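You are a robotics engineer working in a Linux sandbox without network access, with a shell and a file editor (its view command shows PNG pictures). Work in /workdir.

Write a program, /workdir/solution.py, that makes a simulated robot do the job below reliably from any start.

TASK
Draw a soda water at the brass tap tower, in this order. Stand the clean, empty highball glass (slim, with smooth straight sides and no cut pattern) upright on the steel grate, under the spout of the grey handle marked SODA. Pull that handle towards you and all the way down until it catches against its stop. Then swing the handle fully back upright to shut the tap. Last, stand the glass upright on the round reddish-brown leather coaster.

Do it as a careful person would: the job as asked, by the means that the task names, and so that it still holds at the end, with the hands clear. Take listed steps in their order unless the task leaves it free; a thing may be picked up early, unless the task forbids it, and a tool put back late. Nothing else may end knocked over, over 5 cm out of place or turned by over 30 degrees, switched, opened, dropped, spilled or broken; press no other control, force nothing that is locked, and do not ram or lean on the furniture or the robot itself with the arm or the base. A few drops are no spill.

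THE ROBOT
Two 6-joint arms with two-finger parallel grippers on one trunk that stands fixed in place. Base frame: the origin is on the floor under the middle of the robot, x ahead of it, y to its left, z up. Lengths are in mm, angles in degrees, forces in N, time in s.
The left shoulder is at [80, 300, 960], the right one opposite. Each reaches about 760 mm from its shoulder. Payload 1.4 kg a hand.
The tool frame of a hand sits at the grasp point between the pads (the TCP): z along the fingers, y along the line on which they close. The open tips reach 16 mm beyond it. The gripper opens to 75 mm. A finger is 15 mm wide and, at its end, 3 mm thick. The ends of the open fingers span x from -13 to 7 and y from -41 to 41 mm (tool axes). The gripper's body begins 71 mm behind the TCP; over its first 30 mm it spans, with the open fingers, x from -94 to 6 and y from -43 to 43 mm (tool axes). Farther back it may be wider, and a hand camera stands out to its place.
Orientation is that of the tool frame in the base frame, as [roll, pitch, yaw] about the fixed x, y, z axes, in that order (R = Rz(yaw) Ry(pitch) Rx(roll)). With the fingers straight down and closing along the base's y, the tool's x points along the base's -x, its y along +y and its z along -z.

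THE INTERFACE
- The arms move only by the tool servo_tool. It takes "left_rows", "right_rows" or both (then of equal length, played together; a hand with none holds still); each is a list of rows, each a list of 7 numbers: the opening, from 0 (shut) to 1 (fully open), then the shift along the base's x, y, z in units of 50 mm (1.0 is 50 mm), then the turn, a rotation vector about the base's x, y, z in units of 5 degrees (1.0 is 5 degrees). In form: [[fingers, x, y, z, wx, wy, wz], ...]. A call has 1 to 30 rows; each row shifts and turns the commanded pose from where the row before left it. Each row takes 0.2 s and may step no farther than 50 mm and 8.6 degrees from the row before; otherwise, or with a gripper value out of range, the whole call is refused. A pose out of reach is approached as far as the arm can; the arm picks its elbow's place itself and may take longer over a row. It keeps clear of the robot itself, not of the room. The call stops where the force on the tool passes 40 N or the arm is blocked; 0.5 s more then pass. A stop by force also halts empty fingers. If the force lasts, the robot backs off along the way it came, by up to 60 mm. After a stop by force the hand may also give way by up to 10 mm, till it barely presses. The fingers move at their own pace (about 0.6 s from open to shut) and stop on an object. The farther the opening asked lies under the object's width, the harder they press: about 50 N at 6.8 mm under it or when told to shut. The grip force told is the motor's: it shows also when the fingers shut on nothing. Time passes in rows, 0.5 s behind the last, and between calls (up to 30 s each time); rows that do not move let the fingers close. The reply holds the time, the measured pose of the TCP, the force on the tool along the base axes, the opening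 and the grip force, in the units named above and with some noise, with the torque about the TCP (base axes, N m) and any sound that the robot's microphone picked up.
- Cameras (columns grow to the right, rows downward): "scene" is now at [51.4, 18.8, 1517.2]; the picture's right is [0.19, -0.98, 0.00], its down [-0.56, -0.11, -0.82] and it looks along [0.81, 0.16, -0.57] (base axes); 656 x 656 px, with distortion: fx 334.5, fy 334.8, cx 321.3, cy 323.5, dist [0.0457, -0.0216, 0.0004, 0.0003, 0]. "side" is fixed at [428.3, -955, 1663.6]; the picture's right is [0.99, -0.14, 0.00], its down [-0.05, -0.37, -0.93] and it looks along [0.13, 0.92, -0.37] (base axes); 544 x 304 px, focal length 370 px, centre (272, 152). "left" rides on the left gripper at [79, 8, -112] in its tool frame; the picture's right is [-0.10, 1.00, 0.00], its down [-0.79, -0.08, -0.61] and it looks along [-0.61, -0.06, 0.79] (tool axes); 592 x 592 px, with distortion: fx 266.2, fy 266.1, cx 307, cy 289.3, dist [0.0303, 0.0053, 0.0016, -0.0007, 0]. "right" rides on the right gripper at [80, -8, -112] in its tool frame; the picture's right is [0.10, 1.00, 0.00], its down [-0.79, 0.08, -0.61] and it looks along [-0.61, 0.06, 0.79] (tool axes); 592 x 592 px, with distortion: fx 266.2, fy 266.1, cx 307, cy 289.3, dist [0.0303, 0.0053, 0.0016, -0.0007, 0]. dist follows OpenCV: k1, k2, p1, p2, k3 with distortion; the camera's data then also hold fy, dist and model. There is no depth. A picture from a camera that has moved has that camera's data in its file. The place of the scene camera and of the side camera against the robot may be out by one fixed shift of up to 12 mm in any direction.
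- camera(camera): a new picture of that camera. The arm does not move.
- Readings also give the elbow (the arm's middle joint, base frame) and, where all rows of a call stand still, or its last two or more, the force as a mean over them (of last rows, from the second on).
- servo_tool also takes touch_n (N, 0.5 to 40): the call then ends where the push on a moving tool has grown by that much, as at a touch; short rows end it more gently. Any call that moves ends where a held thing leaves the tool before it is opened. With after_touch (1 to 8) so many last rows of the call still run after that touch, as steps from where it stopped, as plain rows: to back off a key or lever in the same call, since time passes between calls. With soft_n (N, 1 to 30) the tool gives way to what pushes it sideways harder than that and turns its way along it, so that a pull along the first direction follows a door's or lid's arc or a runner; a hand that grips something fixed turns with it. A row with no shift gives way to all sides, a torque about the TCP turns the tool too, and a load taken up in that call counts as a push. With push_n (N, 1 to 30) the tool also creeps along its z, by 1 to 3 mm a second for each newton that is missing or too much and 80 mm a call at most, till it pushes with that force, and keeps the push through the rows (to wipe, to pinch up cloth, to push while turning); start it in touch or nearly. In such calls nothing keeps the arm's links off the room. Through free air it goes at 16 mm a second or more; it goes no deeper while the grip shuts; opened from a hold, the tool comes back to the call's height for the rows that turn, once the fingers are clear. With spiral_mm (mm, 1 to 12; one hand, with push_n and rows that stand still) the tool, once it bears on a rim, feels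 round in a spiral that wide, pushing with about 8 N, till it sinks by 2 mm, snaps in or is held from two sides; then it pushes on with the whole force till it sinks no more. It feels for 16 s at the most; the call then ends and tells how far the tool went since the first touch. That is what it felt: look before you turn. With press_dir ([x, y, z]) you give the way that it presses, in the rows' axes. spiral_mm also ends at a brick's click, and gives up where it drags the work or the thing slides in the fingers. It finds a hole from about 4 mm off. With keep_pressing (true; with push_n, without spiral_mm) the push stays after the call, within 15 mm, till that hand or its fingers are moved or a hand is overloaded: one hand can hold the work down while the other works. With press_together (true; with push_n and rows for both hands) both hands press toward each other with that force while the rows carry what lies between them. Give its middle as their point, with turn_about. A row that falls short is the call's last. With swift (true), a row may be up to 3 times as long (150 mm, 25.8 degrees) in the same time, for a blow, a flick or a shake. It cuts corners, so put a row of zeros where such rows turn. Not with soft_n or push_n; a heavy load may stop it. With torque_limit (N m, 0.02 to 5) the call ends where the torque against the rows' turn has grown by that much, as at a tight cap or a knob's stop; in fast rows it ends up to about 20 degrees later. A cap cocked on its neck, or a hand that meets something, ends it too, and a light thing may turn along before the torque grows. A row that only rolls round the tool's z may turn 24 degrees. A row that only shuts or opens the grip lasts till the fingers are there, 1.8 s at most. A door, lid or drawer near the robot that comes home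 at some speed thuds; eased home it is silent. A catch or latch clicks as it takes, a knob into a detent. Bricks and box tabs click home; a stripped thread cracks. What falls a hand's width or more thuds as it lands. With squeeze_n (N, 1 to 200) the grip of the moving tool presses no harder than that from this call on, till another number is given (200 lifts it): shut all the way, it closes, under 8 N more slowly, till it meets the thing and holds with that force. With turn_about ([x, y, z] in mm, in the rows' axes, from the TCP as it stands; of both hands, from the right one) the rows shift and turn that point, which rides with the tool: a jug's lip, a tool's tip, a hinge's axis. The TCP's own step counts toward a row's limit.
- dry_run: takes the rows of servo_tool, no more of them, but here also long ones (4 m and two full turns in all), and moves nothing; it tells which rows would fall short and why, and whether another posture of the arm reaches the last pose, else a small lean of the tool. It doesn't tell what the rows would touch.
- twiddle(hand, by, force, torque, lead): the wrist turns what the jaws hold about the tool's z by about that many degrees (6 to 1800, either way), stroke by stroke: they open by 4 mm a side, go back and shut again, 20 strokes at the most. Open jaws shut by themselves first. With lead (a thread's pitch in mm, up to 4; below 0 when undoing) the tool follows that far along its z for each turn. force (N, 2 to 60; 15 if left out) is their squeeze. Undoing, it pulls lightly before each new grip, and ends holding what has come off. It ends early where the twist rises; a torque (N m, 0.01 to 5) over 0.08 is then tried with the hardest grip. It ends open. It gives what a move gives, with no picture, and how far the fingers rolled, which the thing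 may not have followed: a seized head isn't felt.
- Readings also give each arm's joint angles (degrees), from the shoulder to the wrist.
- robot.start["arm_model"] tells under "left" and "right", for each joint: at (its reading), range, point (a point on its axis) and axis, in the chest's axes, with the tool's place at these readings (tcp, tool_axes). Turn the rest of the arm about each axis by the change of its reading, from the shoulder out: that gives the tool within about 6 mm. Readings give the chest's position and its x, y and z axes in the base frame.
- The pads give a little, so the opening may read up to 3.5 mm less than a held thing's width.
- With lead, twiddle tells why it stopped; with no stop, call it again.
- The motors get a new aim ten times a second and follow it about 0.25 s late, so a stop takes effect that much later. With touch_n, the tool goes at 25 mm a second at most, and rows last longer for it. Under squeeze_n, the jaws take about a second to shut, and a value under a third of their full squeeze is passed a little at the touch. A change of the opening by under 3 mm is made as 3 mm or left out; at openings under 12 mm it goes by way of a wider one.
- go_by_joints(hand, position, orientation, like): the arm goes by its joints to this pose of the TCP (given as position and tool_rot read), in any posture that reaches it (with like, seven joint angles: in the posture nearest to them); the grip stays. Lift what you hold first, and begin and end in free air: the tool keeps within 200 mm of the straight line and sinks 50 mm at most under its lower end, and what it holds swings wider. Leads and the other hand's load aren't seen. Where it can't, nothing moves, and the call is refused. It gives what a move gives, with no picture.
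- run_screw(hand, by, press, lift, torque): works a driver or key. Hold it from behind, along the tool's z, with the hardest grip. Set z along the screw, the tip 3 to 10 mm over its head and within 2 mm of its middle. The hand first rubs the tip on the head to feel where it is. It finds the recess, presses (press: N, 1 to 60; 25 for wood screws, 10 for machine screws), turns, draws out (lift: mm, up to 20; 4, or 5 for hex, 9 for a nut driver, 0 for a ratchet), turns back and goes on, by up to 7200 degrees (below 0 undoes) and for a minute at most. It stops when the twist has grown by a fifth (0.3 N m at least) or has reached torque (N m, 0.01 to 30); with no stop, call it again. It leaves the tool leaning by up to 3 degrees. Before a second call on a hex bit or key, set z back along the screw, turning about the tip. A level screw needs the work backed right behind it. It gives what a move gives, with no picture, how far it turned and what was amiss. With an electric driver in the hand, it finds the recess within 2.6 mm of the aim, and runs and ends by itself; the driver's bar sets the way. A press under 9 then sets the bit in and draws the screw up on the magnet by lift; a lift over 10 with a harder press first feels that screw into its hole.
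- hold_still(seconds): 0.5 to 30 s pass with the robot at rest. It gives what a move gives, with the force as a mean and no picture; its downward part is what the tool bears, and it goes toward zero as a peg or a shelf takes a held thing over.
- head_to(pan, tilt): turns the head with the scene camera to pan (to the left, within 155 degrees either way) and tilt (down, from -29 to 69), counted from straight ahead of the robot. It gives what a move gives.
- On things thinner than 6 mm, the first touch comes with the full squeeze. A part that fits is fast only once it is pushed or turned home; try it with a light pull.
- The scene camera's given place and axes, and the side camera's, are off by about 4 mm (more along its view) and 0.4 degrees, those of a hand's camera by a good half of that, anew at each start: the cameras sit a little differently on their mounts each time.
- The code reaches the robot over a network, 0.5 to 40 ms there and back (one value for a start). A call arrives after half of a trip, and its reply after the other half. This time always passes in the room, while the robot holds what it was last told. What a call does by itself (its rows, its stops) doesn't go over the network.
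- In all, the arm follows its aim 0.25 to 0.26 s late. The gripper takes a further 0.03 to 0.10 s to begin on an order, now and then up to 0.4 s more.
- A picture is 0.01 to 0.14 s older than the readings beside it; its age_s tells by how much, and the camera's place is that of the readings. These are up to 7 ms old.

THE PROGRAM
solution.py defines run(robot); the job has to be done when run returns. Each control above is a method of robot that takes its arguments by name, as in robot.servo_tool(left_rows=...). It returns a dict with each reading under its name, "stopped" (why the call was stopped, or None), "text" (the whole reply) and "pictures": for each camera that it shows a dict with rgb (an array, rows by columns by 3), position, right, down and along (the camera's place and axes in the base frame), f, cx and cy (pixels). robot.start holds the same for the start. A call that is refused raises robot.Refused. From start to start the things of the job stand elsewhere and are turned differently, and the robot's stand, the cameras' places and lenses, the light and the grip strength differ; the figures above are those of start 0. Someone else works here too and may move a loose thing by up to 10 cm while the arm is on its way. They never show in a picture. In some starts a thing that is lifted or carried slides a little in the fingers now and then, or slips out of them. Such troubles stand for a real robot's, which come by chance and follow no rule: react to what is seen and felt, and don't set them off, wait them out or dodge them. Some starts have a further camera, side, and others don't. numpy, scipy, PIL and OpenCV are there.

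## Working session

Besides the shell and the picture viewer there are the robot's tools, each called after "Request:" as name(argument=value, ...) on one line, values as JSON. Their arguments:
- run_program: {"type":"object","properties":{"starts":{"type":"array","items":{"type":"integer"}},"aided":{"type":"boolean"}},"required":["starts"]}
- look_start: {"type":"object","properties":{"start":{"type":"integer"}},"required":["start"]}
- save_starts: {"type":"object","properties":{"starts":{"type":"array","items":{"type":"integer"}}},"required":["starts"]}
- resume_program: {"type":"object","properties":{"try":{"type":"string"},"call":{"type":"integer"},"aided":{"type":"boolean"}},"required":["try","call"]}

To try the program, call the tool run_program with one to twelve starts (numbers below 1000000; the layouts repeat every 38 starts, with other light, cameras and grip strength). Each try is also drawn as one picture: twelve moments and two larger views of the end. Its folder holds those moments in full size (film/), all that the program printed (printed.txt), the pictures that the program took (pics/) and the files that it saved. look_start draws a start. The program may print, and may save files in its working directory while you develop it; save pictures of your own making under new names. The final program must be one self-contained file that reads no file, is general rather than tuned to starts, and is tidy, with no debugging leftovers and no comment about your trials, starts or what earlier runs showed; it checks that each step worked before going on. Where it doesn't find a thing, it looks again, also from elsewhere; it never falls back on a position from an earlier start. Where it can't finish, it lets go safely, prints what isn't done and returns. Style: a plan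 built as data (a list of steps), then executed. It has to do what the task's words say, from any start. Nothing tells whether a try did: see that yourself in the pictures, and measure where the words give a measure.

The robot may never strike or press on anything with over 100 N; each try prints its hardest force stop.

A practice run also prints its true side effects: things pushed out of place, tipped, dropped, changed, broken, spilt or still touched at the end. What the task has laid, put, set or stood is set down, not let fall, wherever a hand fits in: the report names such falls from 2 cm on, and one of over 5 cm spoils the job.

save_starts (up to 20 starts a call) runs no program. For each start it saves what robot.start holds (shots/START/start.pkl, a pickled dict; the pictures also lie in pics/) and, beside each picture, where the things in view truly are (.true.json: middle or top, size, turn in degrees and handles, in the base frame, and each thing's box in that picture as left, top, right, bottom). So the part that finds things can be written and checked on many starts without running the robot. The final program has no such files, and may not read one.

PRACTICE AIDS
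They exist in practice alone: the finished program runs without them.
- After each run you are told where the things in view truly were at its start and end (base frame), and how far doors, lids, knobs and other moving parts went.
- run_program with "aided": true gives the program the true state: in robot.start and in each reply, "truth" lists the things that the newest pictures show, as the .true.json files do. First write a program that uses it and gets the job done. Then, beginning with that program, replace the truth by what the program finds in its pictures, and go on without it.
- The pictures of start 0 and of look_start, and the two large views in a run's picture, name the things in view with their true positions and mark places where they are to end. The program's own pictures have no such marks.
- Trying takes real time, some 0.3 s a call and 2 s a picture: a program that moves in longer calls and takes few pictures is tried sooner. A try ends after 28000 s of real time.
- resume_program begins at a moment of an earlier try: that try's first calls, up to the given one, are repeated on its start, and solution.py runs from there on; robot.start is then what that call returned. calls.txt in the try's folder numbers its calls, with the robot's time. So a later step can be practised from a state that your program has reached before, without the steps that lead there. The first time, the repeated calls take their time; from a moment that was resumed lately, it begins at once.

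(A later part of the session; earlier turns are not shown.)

```bash
cd /workdir && cat dev/src/5_world.py dev/src/6_planning.py
```

```text
# ---------------------------------------------------------------------------- what is believed

# The parts of the filter's state, each with its doubt at the outset.
FIRST_DOUBT = {
    "tower": (12, 12, 3),  # x, y, yaw
    "handle": (1,),  # angle from upright
    "glass": (4, 4, 0.5),  # foot, while it stands
    "coaster": (4, 4, 0.2),  # underside
    "grip": (3, 1.5, 4, 1, 4),  # the hand on the held glass, as in Grip
    "scene": (6, 6, 6, 0.4, 0.4, 0.4),  # error of the head camera's pose
    "left": (9, 9, 9, 2.5, 2.5, 2.5),  # errors of the tools' readings
    "right": (9, 9, 9, 2.5, 2.5, 2.5),
    "left mount": (2, 2, 2),  # errors of the hand cameras' seats
    "right mount": (2, 2, 2),
}
OWNERS = np.array([name for name, doubt in FIRST_DOUBT.items() for _ in doubt])
SHAPE_DOUBT = np.diag([0.5, 0.5, 0.5, 0.12, 0.12, 0.12]) ** 2
FEWEST_POINTS = 12
SEEN = 0.19  # the least rating at which an outline counts as found

Grip = namedtuple("Grip", "pitch roll depth side height")
Match = namedtuple("Match", "rating in_sight world")


def grip_pose(grip):
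    """The tool in the frame of the glass that it holds."""
    return Pose(grip[2:], heading(0, *grip[:2]))


class World:
    """The places of things and the errors of the robot's senses, with their covariance."""

    def __init__(self):
        self.mean = np.zeros(len(OWNERS))
        self.covariance = np.diag(np.concatenate(list(FIRST_DOUBT.values()))) ** 2
        self.known = frozenset()
        self.tap_offset = TAP_OFFSETS[0]
        self.holder = None
        self.joints, self.read_tools = {}, {}

    def __getitem__(self, name):
        return self.mean[OWNERS == name]

    def shifted(self, change):
        world = copy.copy(self)
        world.mean, world.covariance = self.mean + change, self.covariance.copy()
        return world

    def loosen(self, name, doubt):
        self.covariance[OWNERS == name, OWNERS == name] += np.square(doubt)

    def reset(self, name, value):
        self.mean[OWNERS == name] = value
        self.covariance[OWNERS == name] = self.covariance[:, OWNERS == name] = 0
        self.loosen(name, FIRST_DOUBT[name])
        self.known |= {name}

    def take_reading(self, reply):
        """Notes where the arms are; the error of a reading drifts as its arm moves."""
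        for hand in SIDES:
            axes = Rotation.from_euler("xyz", reply[hand + "_tool_rot"], degrees=True).as_matrix()
            joints = np.delete(reply[hand + "_joint angles"], 2)
            travel = np.abs(joints - self.joints.get(hand, joints)).max()
            self.loosen(hand, np.sqrt(travel / 40) * np.array([2.5, 2.5, 2.5, 0.6, 0.6, 0.6]))
            self.joints[hand], self.read_tools[hand] = joints, Pose(reply[hand + "_position"], axes)

    def joints_for(self, hand, tool):
        """The joint readings at which a tool truly has the given pose."""
        return joints_of(hand, tool @ ORIGIN.moved(self[hand]).inverse())

    def frame(self, thing):
        """The true pose of a thing or of a hand's tool."""
        if thing in SIDES:
            return self.read_tools[thing] @ ORIGIN.moved(self[thing])
        if thing == "tower":
            x, y, yaw = self["tower"]
            return Pose((x, y, COUNTER_HEIGHT), turn(yaw * Z))
        if thing == "handle":
            return self.pivot() @ Pose((0, 0, 0), turn(-self["handle"] * Y))
        if thing == "glass" and self.holder:
            return self.frame(self.holder) @ grip_pose(self["grip"]).inverse()
        return Pose(self[thing])

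    def take_glass(self, hand):
        """From now on the glass goes with the hand, whose pads have centred it."""
        tool = self.frame(hand)
        _, pitch, yaw = Rotation.from_matrix(tool.axes @ LEVEL_HAND.T).as_euler("xyz", degrees=True)
        depth, _, height = (tool.at - self["glass"]) @ turn(yaw * Z)
        self.reset("grip", Grip(pitch, 0, depth, 0, height))
        self.holder = hand

    def leave_glass(self):
        self.reset("glass", self.grounded(self.frame("glass").at))
        self.holder = None

    def pivot(self):
        return self.frame("tower") @ Pose((0, self.tap_offset, PIVOT_HEIGHT))

    def place(self, name):
        """Where the glass's foot belongs on the grate or on the coaster."""
        if name == "grate":
            return self.frame("tower")(np.array([-SPOUT_REACH, self.tap_offset, GRATE_HEIGHT]))
        return self["coaster"] + COASTER_HEIGHT * Z

    def grounded(self, spots, radius=0.0):
        """Spots moved to the height of the highest surface within a radius of them."""
        spots = spots * (1, 1, 0) + COUNTER_HEIGHT * Z
        rise = GRATE_HEIGHT * (TRAY.distance(self.frame("tower").inverse()(spots + Z)) < radius)
        if "coaster" in self.known:
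            rise = np.maximum(rise, COASTER_HEIGHT * (length(spots - self["coaster"]) < COASTER_RADIUS + radius))
        return spots + rise[..., None] * Z

    def solids(self, thing):
        if thing == "tower":
            fixed = [y for y in TAP_OFFSETS if y != self.tap_offset or "handle" not in self.known]
            return TOWER + [handle_on(np.array([0, y, PIVOT_HEIGHT])) for y in fixed]
        return [{"handle": handle_on(np.zeros(3)), "glass": GLASS, "coaster": COASTER}[thing]]

    def outline(self, thing, eye):
        if thing in SIDES:
            return fingers_outline(thing)
        if thing in ("tower", "handle"):
            return solids_outline(self.solids(thing), eye)
        return glass_outline(eye) if thing == "glass" else coaster_outline(eye)

    def camera(self, view, thing=None):
        """The true pose of a view's camera, in the base frame or in the frame of a thing."""
        if view.name in SIDES:
            seat = self.read_tools[view.name].inverse() @ view.pose
            pose = self.frame(view.name) @ seat.shifted(self[view.name + " mount"])
        else:
            pose = view.pose.moved(self[view.name])
        return self.frame(thing).inverse() @ pose if thing else pose

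    def unhidden(self, view, thing):
        """A view without the areas where the robot or the glass may stand before a thing."""
        if thing in SIDES:
            return view
        areas, camera = [], self.camera(view)
        for hand in SIDES:
            if hand == view.name:
                areas.append(view.to_pixels(OWN_HAND_AREA * (SIDES[hand], 1)))
                continue
            centres, radii = arm_balls(hand, self.joints[hand], self.frame(hand))
            for centre, radius in zip(camera.inverse()(centres), radii):
                if centre[2] > radius:
                    areas.append(view.project(ORIGIN, Rod(centre, 1.001 * centre, radius).corners()[:36]))
        if thing != "glass" and "glass" in self.known:
            slim = GLASS.corners() * (0.9, 0.9, 1)
            areas.append(cv2.convexHull(np.float32(view.project(self.camera(view, "glass"), slim))))
        return view.without(areas)

    def match(self, view, thing, anew=False):
        """Lays a thing's outline on a picture, near where it is believed to be.

        With anew, the believed place is only where the search begins and counts for nothing.
        """
        view, camera = self.unhidden(view, thing), self.camera(view, thing)
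        nudged = [self.shifted(step).camera(view, thing) for step in 0.01 * np.eye(len(OWNERS))]
        effect = np.array([camera.offset_to(other) for other in nudged]).T / 0.01
        world, offset = self.shifted(0), np.zeros(6)
        outline = view.visible_part(camera, self.outline(thing, camera.at))
        if len(outline.points) >= FEWEST_POINTS:
            offset = view.search(camera, outline, effect @ self.covariance @ effect.T + SHAPE_DOUBT)
        whole = self.outline(thing, camera.moved(offset).at)
        outline = view.visible_part(camera.moved(offset), whole)
        if len(outline.points) < FEWEST_POINTS:
            return Match(0.0, 0.0, world)
        if anew:
            world.loosen(thing, (60, 60, 0))
        prior = effect @ world.covariance @ effect.T + SHAPE_DOUBT
        offset, information = view.polish(camera, outline, prior, offset)
        gain = world.covariance @ effect.T @ np.linalg.inv(prior)
        world.mean += gain @ offset
        world.covariance -= gain @ (prior - np.linalg.inv(information + np.linalg.inv(prior))) @ gain.T
        world.covariance = (world.covariance + world.covariance.T) / 2
        return Match(*view.rate(camera.moved(offset), whole), world)

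    def scan(self, view, thing):
        """Rates every spot where a thing might be; gives the spots and their ratings."""
        view, camera = self.unhidden(view, thing), self.camera(view)
        if thing == "tower":
            spots = grid((380, 860), (-400, 600), 8) + COUNTER_HEIGHT * Z
            outline = self.outline(thing, camera.at - spots.mean(0))
        else:
            spots = self.grounded(self.frame("tower")(grid((-250, 260), (-500, 120), 4)))
            outline = self.outline(thing, camera.at - spots)
        outline = outline._replace(points=outline.points + spots[:, None])
        ratings, in_sight = view.rate(camera, outline, reach=2 if thing == "tower" else 1)
        return spots, ratings * np.sqrt(in_sight)

    def try_spot(self, views, thing, spot):
        """Supposes a thing to stand near a spot, and rates that by all the pictures."""
        world = self.shifted(0)
        world.reset(thing, spot * (1, 1, 0) if thing == "tower" else spot)
        matches = []
        for view in views:
            matches.append(world.match(view, thing, anew=not any(match.in_sight for match in matches)))
            if len(matches) == 1 or matches[-1].rating > SEEN:
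                world = matches[-1].world
        in_sight = sum(match.in_sight for match in matches)
        return Match(sum(match.rating * match.in_sight for match in matches) / (in_sight + 0.2), in_sight, world)

    def find(self, views, thing):
        """Seeks a thing anywhere in the working area; the first view proposes the spots."""
        spots, ratings = self.scan(views[0], thing)
        likely = [self.frame(thing).at] if thing in self.known else []
        while len(likely) < 5:
            likely.append(spots[ratings.argmax()])
            ratings[length(spots - likely[-1]) < 25] = 0
        return max((self.try_spot(views, thing, spot) for spot in likely), key=lambda match: match.rating)

    def pick_grey_handle(self, view):
        """The soda handle's tint lies between those of the teal and the orange one."""
        faces = [np.linspace((-11, y, PIVOT_HEIGHT + 40), (-11, y, PIVOT_HEIGHT + 125), 15) for y in TAP_OFFSETS]
        warmth = view.tint(self.camera(view, "tower"), np.array(faces)) @ (1, 0, -1)
        self.tap_offset = TAP_OFFSETS[np.argsort(warmth)[1]]
        self.known |= {"handle"}


# ---------------------------------------------------------------------------- choosing the moves

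# Ways to hold the glass, the best first; the later ones reach farther.
GRIPS = [Grip(pitch, 0, depth, 0, height) for pitch, depth, height in
         [(17, 8, 100), (12, 8, 106), (6, 8, 116), (0, 6, 124), (0, 0, 124)]]
TWISTS = (0, 12, -12, 24, -24, 36, -36)  # of the hand against the arm's own direction
STAND_OFFS = (130.0, 65.0, 0.0)  # the hand's distances from a grasp on its way in
CARRY_HEIGHT = 16.0
LEAST_GAP, AMPLE_GAP = 6.0, 22.0

Stance = namedtuple("Stance", "cost hand grip foot yaw")
Leg = namedtuple("Leg", "cost start end stops")
NO_LEG = Leg(np.inf, None, None, [])


def cheapest(options):
    return min(options, key=lambda option: option.cost)


def holding_pose(foot, yaw, grip):
    """The tool pose with which the glass is upright at the given place."""
    return Pose(foot, turn(yaw * Z)) @ grip_pose(grip)


def backed_off(tool, distance):
    """A tool pose drawn back on the level, and a little raised once it is well away."""
    return tool.shifted(-distance * unit(tool.axes[:, 2] * (1, 1, 0)) + max(distance - 70, 0) / 3 * Z)


def rest_joints(hand):
    return joints_of(hand, Pose(arm_root(hand) + (250, 0, 215), heading(-15 * SIDES[hand], 30)))


def swung_to(hand, joints):
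    """The folded arm, turned towards where it is to reach."""
    return np.r_[joints[0], rest_joints(hand)[1:]]


def posture_cost(world, hand, postures):
    """Grows as the arm comes near to something or to its full stretch; infinite if it cannot be."""
    if not all(map(within_limits, postures)):
        return np.inf
    error = ORIGIN.moved(world[hand])
    centres, radii = zip(*(arm_balls(hand, joints, tool_of(hand, joints) @ error) for joints in postures))
    centres = world.frame("tower").inverse()(np.array(centres))
    gap = min(np.min(solid.distance(centres) - radii) for solid in world.solids("tower") + SURROUNDINGS)
    stretch = max(0, 34 - min(joints[2] for joints in postures)) / 25
    return stretch + max(0, AMPLE_GAP - gap) / 10 if gap > LEAST_GAP else np.inf


def approach_cost(world, hand, tool, afterwards):
    """The cost of reaching a grasp from the rest, and of some poses that follow it."""
    poses = [backed_off(tool, distance) for distance in STAND_OFFS] + afterwards
    postures = [world.joints_for(hand, pose) for pose in poses]
    return posture_cost(world, hand, postures + list(np.linspace(swung_to(hand, postures[0]), postures[0], 6)))


def best_stance(world, hand, grip, foot):
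    """From which side a hand best holds the glass at a place."""
    best = Stance(np.inf, hand, grip, foot, 0)
    for twist in TWISTS:
        if abs(twist) / 100 < best.cost:
            yaw = bearing(foot - arm_root(hand)) + twist
            tool = holding_pose(foot, yaw, grip)
            cost = abs(twist) / 100 + approach_cost(world, hand, tool, [tool.shifted(CARRY_HEIGHT * Z)])
            best = cheapest([best, Stance(cost, hand, grip, foot, yaw)])
    return best


def best_leg(world, start, goal):
    """The way to carry the glass from a stance to a goal: straight, or bowed towards the robot."""
    end = best_stance(world, start.hand, start.grip, goal) if start.cost < np.inf else start
    best = NO_LEG
    for bow in (0, 40, 80, 130):
        cost = start.cost + end.cost + bow / 200
        if cost < best.cost:
            shares = np.linspace(0, 1, int((length(goal - start.foot) + bow) / 25) + 2)
            feet = start.foot + np.outer(shares, goal - start.foot) - np.outer(np.sin(np.pi * shares), bow * X)
            feet = world.grounded(feet, FOOT_RADIUS + 35) + CARRY_HEIGHT * Z
            stops = list(zip(feet, start.yaw + shares * (end.yaw - start.yaw)))
            postures = [world.joints_for(start.hand, holding_pose(*stop, start.grip)) for stop in stops]
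            best = cheapest([best, Leg(cost + posture_cost(world, start.hand, postures), start, end, stops)])
    return best


def pick_up_stances(world, foot):
    stances = [(rank, best_stance(world, hand, grip, foot)) for hand in SIDES for rank, grip in enumerate(GRIPS)]
    return [stance._replace(cost=stance.cost + 1.5 + 0.2 * rank) for rank, stance in stances]


def level_spots(world, spots):
    """Those spots where the glass would stand on the bare counter, clear of the tray and the coaster."""
    spots = world.grounded(spots, FOOT_RADIUS + 25)
    return spots[spots[:, 2] == COUNTER_HEIGHT]


def next_leg(world, goal):
    """The carry to make now: to the goal, or to a spot from which another grip gets there."""
    if world.holder:
        glass = world.frame("glass")
        starts = [Stance(0, world.holder, Grip(*world["grip"]), glass.at, bearing(glass.axes[:, 0]))]
    else:
        starts = pick_up_stances(world, world["glass"])
    best = cheapest(best_leg(world, start, goal) for start in starts)
    if best.cost > cheapest(starts).cost + 1.5:
        for spot in level_spots(world, world.frame("tower")(grid((-150, 0), (-290, -150), 65))):
            first = cheapest(best_leg(world, start, spot) for start in starts)
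            if first.cost + 1.5 < best.cost and length(spot - first.start.foot) > 30:
                second = cheapest(best_leg(world, start, goal) for start in pick_up_stances(world, spot))
                detour = (length(spot - first.start.foot) + length(goal - spot)) / 2000
                best = cheapest([best, first._replace(cost=first.cost + second.cost + detour)])
    return best


def swung(world, tool, angle):
    """A tool pose carried round the handle's pivot, with its axes kept."""
    pivot = world.pivot()
    return Pose(pivot(turn(-angle * Y) @ pivot.inverse()(tool.at)), tool.axes)


def handle_grasp(world):
    """The hand for the handle, and its tool pose in the frame of the pivot."""
    options = []
    for hand, pitch, height in itertools.product(SIDES, (-6, -12, -18), (115, 105, 95)):
        grasp = Pose((2, 0, height), heading(0, pitch))
        tool = world.pivot() @ grasp
        arc = [swung(world, tool, angle) for angle in np.linspace(-4, TAP_TRAVEL + 8, 5)]
        options.append((approach_cost(world, hand, tool, arc) - height / 100, hand, grasp))
    cost, hand, grasp = min(options, key=lambda option: option[0])
    return (hand, grasp) if cost < np.inf else (None, None)
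```

```bash
cd /workdir && cat dev/src/7_rig.py dev/src/8_job.py dev/dbg.py
```

```text
# ---------------------------------------------------------------------------- moving and looking

ROW_TIME, ROWS_PER_CALL = 0.2, 30
ROW_UNITS = np.array([50, 50, 50, 5, 5, 5])
FAST, STEADY, SLOW = 200.0, 80.0, 30.0  # mm per second
HAND_DRIFT = np.array([0.7, 0.7, 0.7, 0.2, 0.2, 0.2])


class Upset(Exception):
    """Something is not as expected; it is worth looking again and trying anew."""


class Unfinished(Exception):
    """A step cannot be done."""


def size(offset):
    """The larger of an offset's shift and its turn, a degree counting as 6 mm."""
    return max(length(offset[:3]), 6 * length(offset[3:]))


def paced(hand, postures, speed):
    """Resamples a chain of postures to one for each row, easing in and out."""
    tools = [tool_of(hand, joints) for joints in postures]
    run = np.cumsum([0] + [size(a.offset_to(b)) + 1e-6 for a, b in zip(tools, tools[1:])])
    times = np.linspace(0, 1, int(1.5 * run[-1] / (speed * ROW_TIME)) + 2)[1:]
    marks = run[-1] * times ** 2 * (3 - 2 * times)
    return np.array([np.interp(marks, run, column) for column in np.transpose(postures)]).T


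class Arm:
    """What an arm was last told. The command leads the arm by the joints' play and their sag."""

    def __init__(self, hand, command):
        self.hand, self.command = hand, command
        self.opening, self.play, self.load = 1.0, np.zeros(6), 0.0

    def aim(self, joints):
        return tool_of(self.hand, joints + self.play + sag(self.hand, joints, self.load))


class Rig:
    """The robot's controls, joined to the belief that they keep up to date."""

    def __init__(self, robot):
        self.robot, self.world = robot, World()
        self.note(robot.start)
        self.arms = {hand: Arm(hand, self.world.read_tools[hand]) for hand in SIDES}

    def note(self, reply):
        self.reading = reply
        self.world.take_reading(reply)

    def width(self, hand):
        return self.reading[hand + "_grip_width"]

    def send(self, hand, steps, **options):
        arm = self.arms[hand]
        for first in range(0, len(steps), ROWS_PER_CALL):
            rows = []
            for step in steps[first:first + ROWS_PER_CALL]:
                arm.command = arm.command.moved(step)
                rows.append([arm.opening] + (step / ROW_UNITS).tolist())
            self.note(self.robot.servo_tool(**{hand + "_rows": rows}, **options))
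            if self.reading["stopped"] or "out of reach" in self.reading["text"]:
                arm.command = arm.aim(self.world.joints[hand])
                raise Upset(f"the {hand} arm stopped: {self.reading['stopped'] or 'out of reach'}")

    def follow(self, hand, postures, load=None):
        """Moves through one posture a row, while the load that it allows for changes evenly."""
        arm, joints = self.arms[hand], self.world.joints[hand]
        loads = np.linspace(arm.load, arm.load if load is None else load, len(postures) + 1)[1:]
        aims = [arm.aim(joints)]
        for posture, borne in zip(postures, loads):
            arm.play = np.clip(arm.play + 3 * (posture - joints), -JOINT_PLAY, JOINT_PLAY)
            arm.load, joints = borne, posture
            aims.append(arm.aim(posture))
        self.send(hand, [a.offset_to(b) for a, b in zip(aims, aims[1:])])

    def glide(self, hand, poses, speed, load=None):
        """Moves the tool on straight lines through true poses."""
        last, postures = self.world.frame(hand), [self.world.joints[hand]]
        for pose in poses:
            offset = last.offset_to(pose)
            shares = np.linspace(0, 1, int(size(offset) / 12) + 2)[1:]
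            postures += [self.world.joints_for(hand, last.moved(share * offset)) for share in shares]
            last = pose
        self.follow(hand, paced(hand, postures, speed), load)

    def settle(self, hand, pose):
        """Takes up what the soft joints have left between the tool and a pose."""
        for _ in range(3):
            miss = self.world.frame(hand).offset_to(pose)
            if length(miss[:3]) > 2 or length(miss[3:]) > 0.8:
                self.glide(hand, [pose], STEADY)

    def travel(self, hand, *postures):
        """Moves by the joints, through free air."""
        chain = [self.world.joints[hand], *postures]
        self.follow(hand, paced(hand, np.vstack([np.linspace(a, b, 20) for a, b in zip(chain, postures)]), FAST))

    def reach_out(self, hand, tool):
        joints = self.world.joints_for(hand, tool)
        self.travel(hand, swung_to(hand, joints), joints)

    def withdraw(self, hand):
        """Backs an open hand away from its work and folds the arm."""
        tool = self.world.frame(hand)
        room = length((tool.at - arm_root(hand))[:2]) - 260
        if room > 20:
            self.glide(hand, [backed_off(tool, min(distance, room)) for distance in STAND_OFFS[1::-1]], STEADY)
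        self.travel(hand, swung_to(hand, self.world.joints[hand]), rest_joints(hand))

    def close(self, hand, squeeze):
        arm = self.arms[hand]
        arm.opening, arm.command = 0.0, arm.aim(self.world.joints[hand])
        self.send(hand, np.zeros((3, 6)), squeeze_n=squeeze)

    def relax(self, hand, rows=4):
        """Takes the lead off an arm whose hand is borne by something, so that it will not spring."""
        arm = self.arms[hand]
        arm.play, arm.load = np.zeros(6), 0.0
        self.send(hand, [arm.command.offset_to(self.world.read_tools[hand]) / rows] * rows)

    def open(self, hand):
        self.arms[hand].opening = 1.0
        self.send(hand, np.zeros((3, 6)))

    def view(self, name):
        """Takes a picture and corrects the pose of its camera by the tower."""
        view = View(name, self.robot.camera(camera=name)["pictures"][name])
        if name in SIDES:
            self.world.loosen(name, HAND_DRIFT)
        if "tower" in self.world.known:
            self.sees(view, "tower")
        return view

    def accept(self, match):
        if match.rating > SEEN:
            self.world = match.world
        return match.rating > SEEN

    def sees(self, view, thing):
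        return self.accept(self.world.match(view, thing))

    def finds(self, views, thing):
        return self.accept(self.world.find(views, thing))

    def turn_head(self, pan, tilt):
        self.note(self.robot.head_to(pan=float(pan), tilt=float(tilt)))
        self.world.loosen("scene", (1, 1, 1, 0.15, 0.15, 0.15))


# ---------------------------------------------------------------------------- the job

EMPTY_WEIGHT, FILLED_WEIGHT = 2.2, 4.0
GLASS_SQUEEZE, HANDLE_SQUEEZE = 40, 35
POUR_TIME = 5.0  # from the start of the pull to the start of the push
PLACE_TOLERANCE = 9.0
MOVED = 14.0  # a thing found this far from where it was has been moved
TRIES = 8


class Bartender(Rig):
    def __init__(self, robot):
        super().__init__(robot)
        self.glass_weight = EMPTY_WEIGHT
        self.tap_hand = self.upright_hold = None

    # Finding things

    def find_tower(self):
        for hand in SIDES:
            self.sees(self.view(hand), hand)
            self.travel(hand, rest_joints(hand))
        for pan, tilt in ((10, 38), (35, 35), (-20, 35), (10, 25)):
            self.turn_head(pan, tilt)
            view = self.view("scene")
            match = self.world.find([view], "tower")
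            if match.rating > SEEN + 0.04:
                self.world = match.world
                self.world.pick_grey_handle(view)
                return
        raise Unfinished("the tap tower is not in sight")

    def look_around(self, *things):
        """Finds loose things with all three cameras, from other places if need be."""
        for pan, tilt, swing in ((0, 0, 0), (8, 42, 20), (-10, 45, -12), (25, 40, 35)):
            if swing:
                self.turn_head(pan, tilt)
                for hand in SIDES:
                    self.travel(hand, swung_to(hand, [swing]))
            views = [self.view(name) for name in ("scene", *SIDES)]
            missing = [thing for thing in things if not self.finds(views, thing)]
            for hand in SIDES if swing else ():
                self.travel(hand, rest_joints(hand))
            if things[0] not in missing:
                return
        raise Unfinished(f"the {things[0]} is not in sight")

    def miss(self, place):
        return length((self.world.frame("glass").at - self.world.place(place))[:2])

    def check_standing_glass(self, hand):
        before = self.world["glass"]
        view = self.view(hand)
        self.world.loosen("glass", (3, 3, 0))
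        if not self.sees(view, "glass") or length(self.world["glass"] - before) > MOVED:
            raise Upset("the glass is not where it was")
        return view

    def check_held_glass(self, hand):
        if self.width(hand) < 2 * FOOT_RADIUS - 6:
            raise Upset("the glass has slipped out")
        view = self.view(hand)
        self.world.loosen("grip", Grip(pitch=3, roll=0.3, depth=3, side=0.2, height=5))
        self.sees(view, "glass")
        return view

    def check_coaster(self, hand_view):
        """Follows the coaster as long as enough of it is in sight."""
        before = self.world["coaster"]
        match = self.world.find([self.view("scene"), hand_view], "coaster")
        if match.rating > SEEN + 0.08:
            self.world = match.world
        if length(self.world["coaster"] - before) > MOVED:
            raise Upset("the coaster is not where it was")

    # Moving the glass

    def stand_glass_on(self, place):
        """Carries the glass, if need be in several legs, until it is seen standing in its place."""
        for _ in range(TRIES):
            try:
                if not self.world.holder:
                    self.look_around("glass", "coaster")
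                    if place == "coaster" and "coaster" not in self.world.known:
                        self.look_around("coaster")
                    if self.miss(place) < PLACE_TOLERANCE:
                        return
                leg = next_leg(self.world, self.world.place(place))
                if leg.cost == np.inf:
                    raise Unfinished(f"no way to carry the glass to the {place}")
                if not self.world.holder:
                    self.pick_up(leg.start)
                self.carry(leg, place if length(leg.end.foot - self.world.place(place)) < MOVED else None)
                self.withdraw(leg.start.hand)
            except Upset as upset:
                print(f"Trying again: {upset}.")
                self.recover()
        raise Unfinished(f"the glass does not stand on the {place}")

    def pick_up(self, stance):
        hand = stance.hand

        def pose_at(distance):
            return backed_off(holding_pose(self.world["glass"], stance.yaw, stance.grip), distance)

        self.reach_out(hand, pose_at(STAND_OFFS[0]))
        for distance in STAND_OFFS:
            self.glide(hand, [pose_at(distance)], STEADY)
            self.check_standing_glass(hand)
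            self.settle(hand, pose_at(distance))
        self.close(hand, GLASS_SQUEEZE)
        if abs(self.width(hand) - 2 * RIM_RADIUS) > 9:
            raise Upset("the fingers did not close on the glass")
        self.world.take_glass(hand)
        self.glide(hand, [self.world.frame(hand).shifted(CARRY_HEIGHT * Z)], SLOW, load=self.glass_weight)
        self.world.loosen(hand, 4 * HAND_DRIFT)

    def carry(self, leg, place):
        """Carries the held glass along a leg, watching it on the way, and sets it down."""
        hand = leg.start.hand

        def pose_at(foot, yaw):
            return holding_pose(foot, yaw, self.world["grip"])

        def look():
            view = self.check_held_glass(hand)
            if place == "coaster":
                self.check_coaster(view)

        for first in range(0, len(leg.stops) - 1, 4):
            look()
            self.settle(hand, pose_at(*leg.stops[first]))
            self.glide(hand, [pose_at(*stop) for stop in leg.stops[first + 1:first + 5]], STEADY)
        for height in (8, 1):
            look()
            pose = pose_at((self.world.place(place) if place else leg.end.foot) + height * Z, leg.end.yaw)
            self.settle(hand, pose.shifted((8 - height) * Z))
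        self.glide(hand, [pose], SLOW)
        self.set_down(hand)

    def set_down(self, hand):
        """Lets the surface take the glass's weight, and only then opens the fingers."""
        for _ in range(6):
            height = self.world.frame(hand).at[2]
            self.relax(hand, rows=10)
            if height - self.world.frame(hand).at[2] < 2:
                break
        self.world.leave_glass()
        self.open(hand)
        self.world.loosen(hand, 4 * HAND_DRIFT)

    def recover(self):
        """Frees the hands, but for one that still holds the glass."""
        holder = self.world.holder
        if holder and self.width(holder) < 2 * FOOT_RADIUS - 6:
            self.world.leave_glass()
        for hand in SIDES:
            if hand != self.world.holder:
                self.relax(hand)
                self.open(hand)
                self.withdraw(hand)

    # Working the tap

    def take_handle(self):
        for _ in range(TRIES):
            hand, grasp = handle_grasp(self.world)
            if not hand:
                raise Unfinished("the soda handle is out of reach")
            try:
                self.close_on_handle(hand, grasp)
                others = [self.view(name) for name in ("scene", *SIDES) if name != hand]
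                if not self.finds(others, "glass") or self.miss("grate") > MOVED:
                    raise Upset("the glass is not under the spout")
                self.tap_hand, self.upright_hold = hand, self.world.frame(hand)
                return
            except Upset as upset:
                print(f"Trying again: {upset}.")
                self.recover()
                self.stand_glass_on("grate")
        raise Unfinished("no hold on the soda handle")

    def close_on_handle(self, hand, grasp):
        def pose_at(distance):
            return backed_off(self.world.pivot() @ grasp, distance)

        self.reach_out(hand, pose_at(STAND_OFFS[0]))
        for distance in STAND_OFFS[1:]:
            if not self.sees(self.view(hand), "handle"):
                raise Upset("the soda handle is not in sight")
            self.glide(hand, [pose_at(distance)], STEADY)
            self.settle(hand, pose_at(distance))
        self.close(hand, HANDLE_SQUEEZE)
        self.check_handle_hold(hand)

    def check_handle_hold(self, hand):
        if abs(self.width(hand) - HANDLE_WIDTH) > 7:
            raise Upset("the fingers do not hold the handle")

    def handle_angle(self):
        """How far the hand has gone round the pivot since it took hold."""
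        into_pivot = self.world.pivot().inverse()
        now, then = (into_pivot(tool.at) for tool in (self.world.frame(self.tap_hand), self.upright_hold))
        return bearing(now[::2]) - bearing(then[::2])

    def swing_to_stop(self, stop):
        """Swings the held handle until it no longer follows; tells whether that was at its stop."""
        hand, way = self.tap_hand, 1 if stop else -1
        pressed = 0.0
        for _ in range(10):
            angle = self.handle_angle()
            step = max(way * (stop - angle), 0) + 3
            arc = angle + way * np.linspace(0, step, int(step / 8) + 2)[1:]
            try:
                self.glide(hand, [swung(self.world, self.upright_hold, each) for each in arc], 1.2 * STEADY)
            except Upset:
                pressed = np.inf
            gained = way * (self.handle_angle() - angle)
            pressed = pressed + step - gained if gained < 0.6 * step else 0.0
            if pressed > 3.5 and way * (stop - self.handle_angle()) < 2:
                return abs(self.width(hand) - HANDLE_WIDTH) < 7
        return False

    def open_tap(self):
        until = self.reading["time_s"] + POUR_TIME
        self.glass_weight = FILLED_WEIGHT
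        if not self.swing_to_stop(TAP_TRAVEL):
            raise Unfinished("the handle did not reach its stop")
        self.note(self.robot.hold_still(seconds=max(until - self.reading["time_s"], 0.5)))

    def shut_tap(self):
        hand = self.tap_hand
        for _ in range(3):
            self.swing_to_stop(0)
            self.relax(hand)
            self.open(hand)
            self.tap_hand = None
            self.glide(hand, [backed_off(self.world.frame(hand), STAND_OFFS[1])], STEADY)
            self.world.loosen("handle", 4)
            seen = [self.sees(self.view(name), "handle") for name in (*SIDES, "scene")]
            if any(seen) and self.world["handle"][0] < 2.5:
                self.withdraw(hand)
                return
            self.glide(hand, [swung(self.world, self.upright_hold, self.world["handle"][0])], STEADY)
            self.close(hand, HANDLE_SQUEEZE)
            self.tap_hand = hand
        raise Unfinished("the handle is not seen upright")

    # Ending early

    def let_go(self):
        """Shuts the tap, stands the glass down where it is and frees the hands."""
        if self.tap_hand:
            self.swing_to_stop(0)
        if self.world.holder:
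            self.set_down(self.world.holder)
        self.recover()


Step = namedtuple("Step", "words action arguments", defaults=[()])

PLAN = [
    Step("find the tap tower", Bartender.find_tower),
    Step("stand the glass on the grate under the soda spout", Bartender.stand_glass_on, ("grate",)),
    Step("take hold of the soda handle", Bartender.take_handle),
    Step("pull the handle down to its stop", Bartender.open_tap),
    Step("swing the handle back upright", Bartender.shut_tap),
    Step("stand the glass on the coaster", Bartender.stand_glass_on, ("coaster",)),
]


def run(robot):
    bartender = Bartender(robot)
    for number, step in enumerate(PLAN):
        try:
            step.action(bartender, *step.arguments)
        except (Unfinished, Upset, robot.Refused) as trouble:
            print(f"Stopped: {trouble}. Not done: {'; '.join(left.words for left in PLAN[number:])}.")
            try:
                bartender.let_go()
            except (Upset, robot.Refused) as further:
                print(f"The hands could not be cleared: {further}.")
            return
    print("The soda water stands on the coaster.")


# ======== dev logging ========
import pickle as _pk, time as _tm, traceback as _tb
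np.set_printoptions(precision=1,suppress=True,linewidth=220)
_f=open('log.txt','w'); _S=dict(truth={},n=0,views=[],depth=0,rig=None)
def _L(*a): print(*a,file=_f,flush=True)
def _tr():
    g=_S['truth'].pop('highball glass',None); t=_S['truth'].pop('soda tap',None); c=_S['truth'].pop('coaster',None); o=''
    if g and (g['centre'],g['tilt'])!=_S.get('g'): o+=f" |G {g['centre'][:2]} z{g['foot_top_z'][0]} t{g['tilt']}"; _S['g']=(g['centre'],g['tilt'])
    if c and c['centre']!=_S.get('c'): o+=f" |C {c['centre'][:2]}"; _S['c']=c['centre']
    if t and abs(t['now'])!=_S.get('t'): o+=f" |tap {t['now']} {t['pivot'][:2]}"; _S['t']=abs(t['now'])
    return o
class _Robot:
    def __init__(s,r): s.r=r; s.start=r.start; s.Refused=r.Refused
    def __getattr__(s,k):
        def call(**kw):
            r=getattr(s.r,k)(**kw); _S['n']+=1; T=r.pop('truth',None) or []
            for t in (T.get('things',[]) if isinstance(T,dict) else T): _S['truth'][t['name']]=t
            if k=='camera':
                c=kw['camera']; w=_S['rig'].world
                _S['views'].append((_S['n'],c,{a:b for a,b in r['pictures'][c].items() if a!='rgb'},{a:copy.deepcopy(b) for a,b in vars(w).items() if a!='read_tools'},{a:b for a,b in _S['rig'].reading.items() if a not in('pictures','text')},dict(_S['truth'])))
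                _L(f"#{_S['n']} PIC {c}{_tr()}")
            else:
                x={a:b for a,b in r.items() if 'sound' in a or 'reach' in a or 'hear' in a}
                if x or r['stopped']: _L('   !!',r['stopped'],x)
            return r
        return call
def _wrap(cls,name,after,before=None):
    old=getattr(cls,name)
    def new(self,*a,**k):
        if before: before(self,*a,**k)
        r=old(self,*a,**k); after and after(self,r,*a,**k); return r
    setattr(cls,name,new)
def _st(s,h): return f"F{np.array(s.reading[h+'_wrist_force']).round()} w{s.width(h)}"+(f" glass {s.world.frame('glass').at}" if s.world.holder else '')+(f" ang {s.handle_angle():.1f}" if s.tap_hand else '')
def _fol(s,r,h,P,load=None):
    e=tool_of(h,P[-1]).offset_to(s.world.read_tools[h]); _L(f"#{_S['n']} {s.reading['time_s']} {h[0]} n{len(P)} at {s.world.frame(h).at.round()} err {e[:3]} {length(e[3:]):.1f} q3 {s.world.joints[h][2]:.0f}",_st(s,h))
_wrap(Rig,'follow',_fol)
for _n in('close','relax','open'): _wrap(Rig,_n,lambda s,r,h,*a,_n=_n,**k:_L(f"#{_S['n']} {s.reading['time_s']} {h[0]} {_n} at {s.world.frame(h).at}",_st(s,h)))
def _val(w,t,v):
    if t in SIDES: return w[t+' mount']
    if t=='tower': return f"{w[t]} e {w[v.name]}"
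    if t=='glass' and w.holder: g=w.frame(t); return f"mid {g(72.5*Z)[:2]} z {g.at[2]:.1f} t {np.degrees(np.arccos(g.axes[2,2])):.1f} grip {w['grip']}"
    return w[t]
def _m(s,r,v,t,*a,**k):
    if not _S['depth']: _L(f"     {t} {r.rating:.2f} s{r.in_sight:.1f}",_val(r.world,t,v))
    else: _S['sub'].append(f"{r.rating:.2f}"[1:])
_wrap(World,'match',_m)
def _b(s,*a,**k): _S['depth']+=1; _S['sub']=[]
def _t(s,r,v,t,*a,**k): _S['depth']-=1; _L(f"       try {t} {r.rating:.2f} s{r.in_sight:.1f}",r.world[t],*_S['sub'])
_wrap(World,'try_spot',_t,_b)
_wrap(World,'find',lambda s,r,v,t:_L(f"     FIND {t} {r.rating:.2f}",r.world[t]))
for _n in('stand_glass_on','take_handle','open_tap','shut_tap','recover','let_go','set_down'): _wrap(Bartender,_n,None,lambda s,*a,_n=_n,**k:_L('==',_n,*a))
_wrap(Bartender,'pick_up',None,lambda s,st:_L('== pick',st.hand,tuple(st.grip),st.foot,round(st.yaw),round(st.cost,2)))
_wrap(Bartender,'carry',None,lambda s,l,p:_L('== carry',p,l.end.foot,round(l.end.yaw),round(l.cost,2)))
PLAN=[s._replace(action=getattr(Bartender,s.action.__name__)) for s in PLAN]
_wrap(Bartender,'__init__',lambda s,r,*a:_S.update(rig=s))
_run=run; _print=print
def print(*a,**k):
    _print(*a,**k)
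    if 'file' not in k: _print('>>>',*a,file=_f,flush=True)
def run(robot):
    try: _run(_Robot(robot))
    finally: _pk.dump(_S['views'],open('views.pkl','wb')); _L('cpu',round(_tm.process_time()))
```

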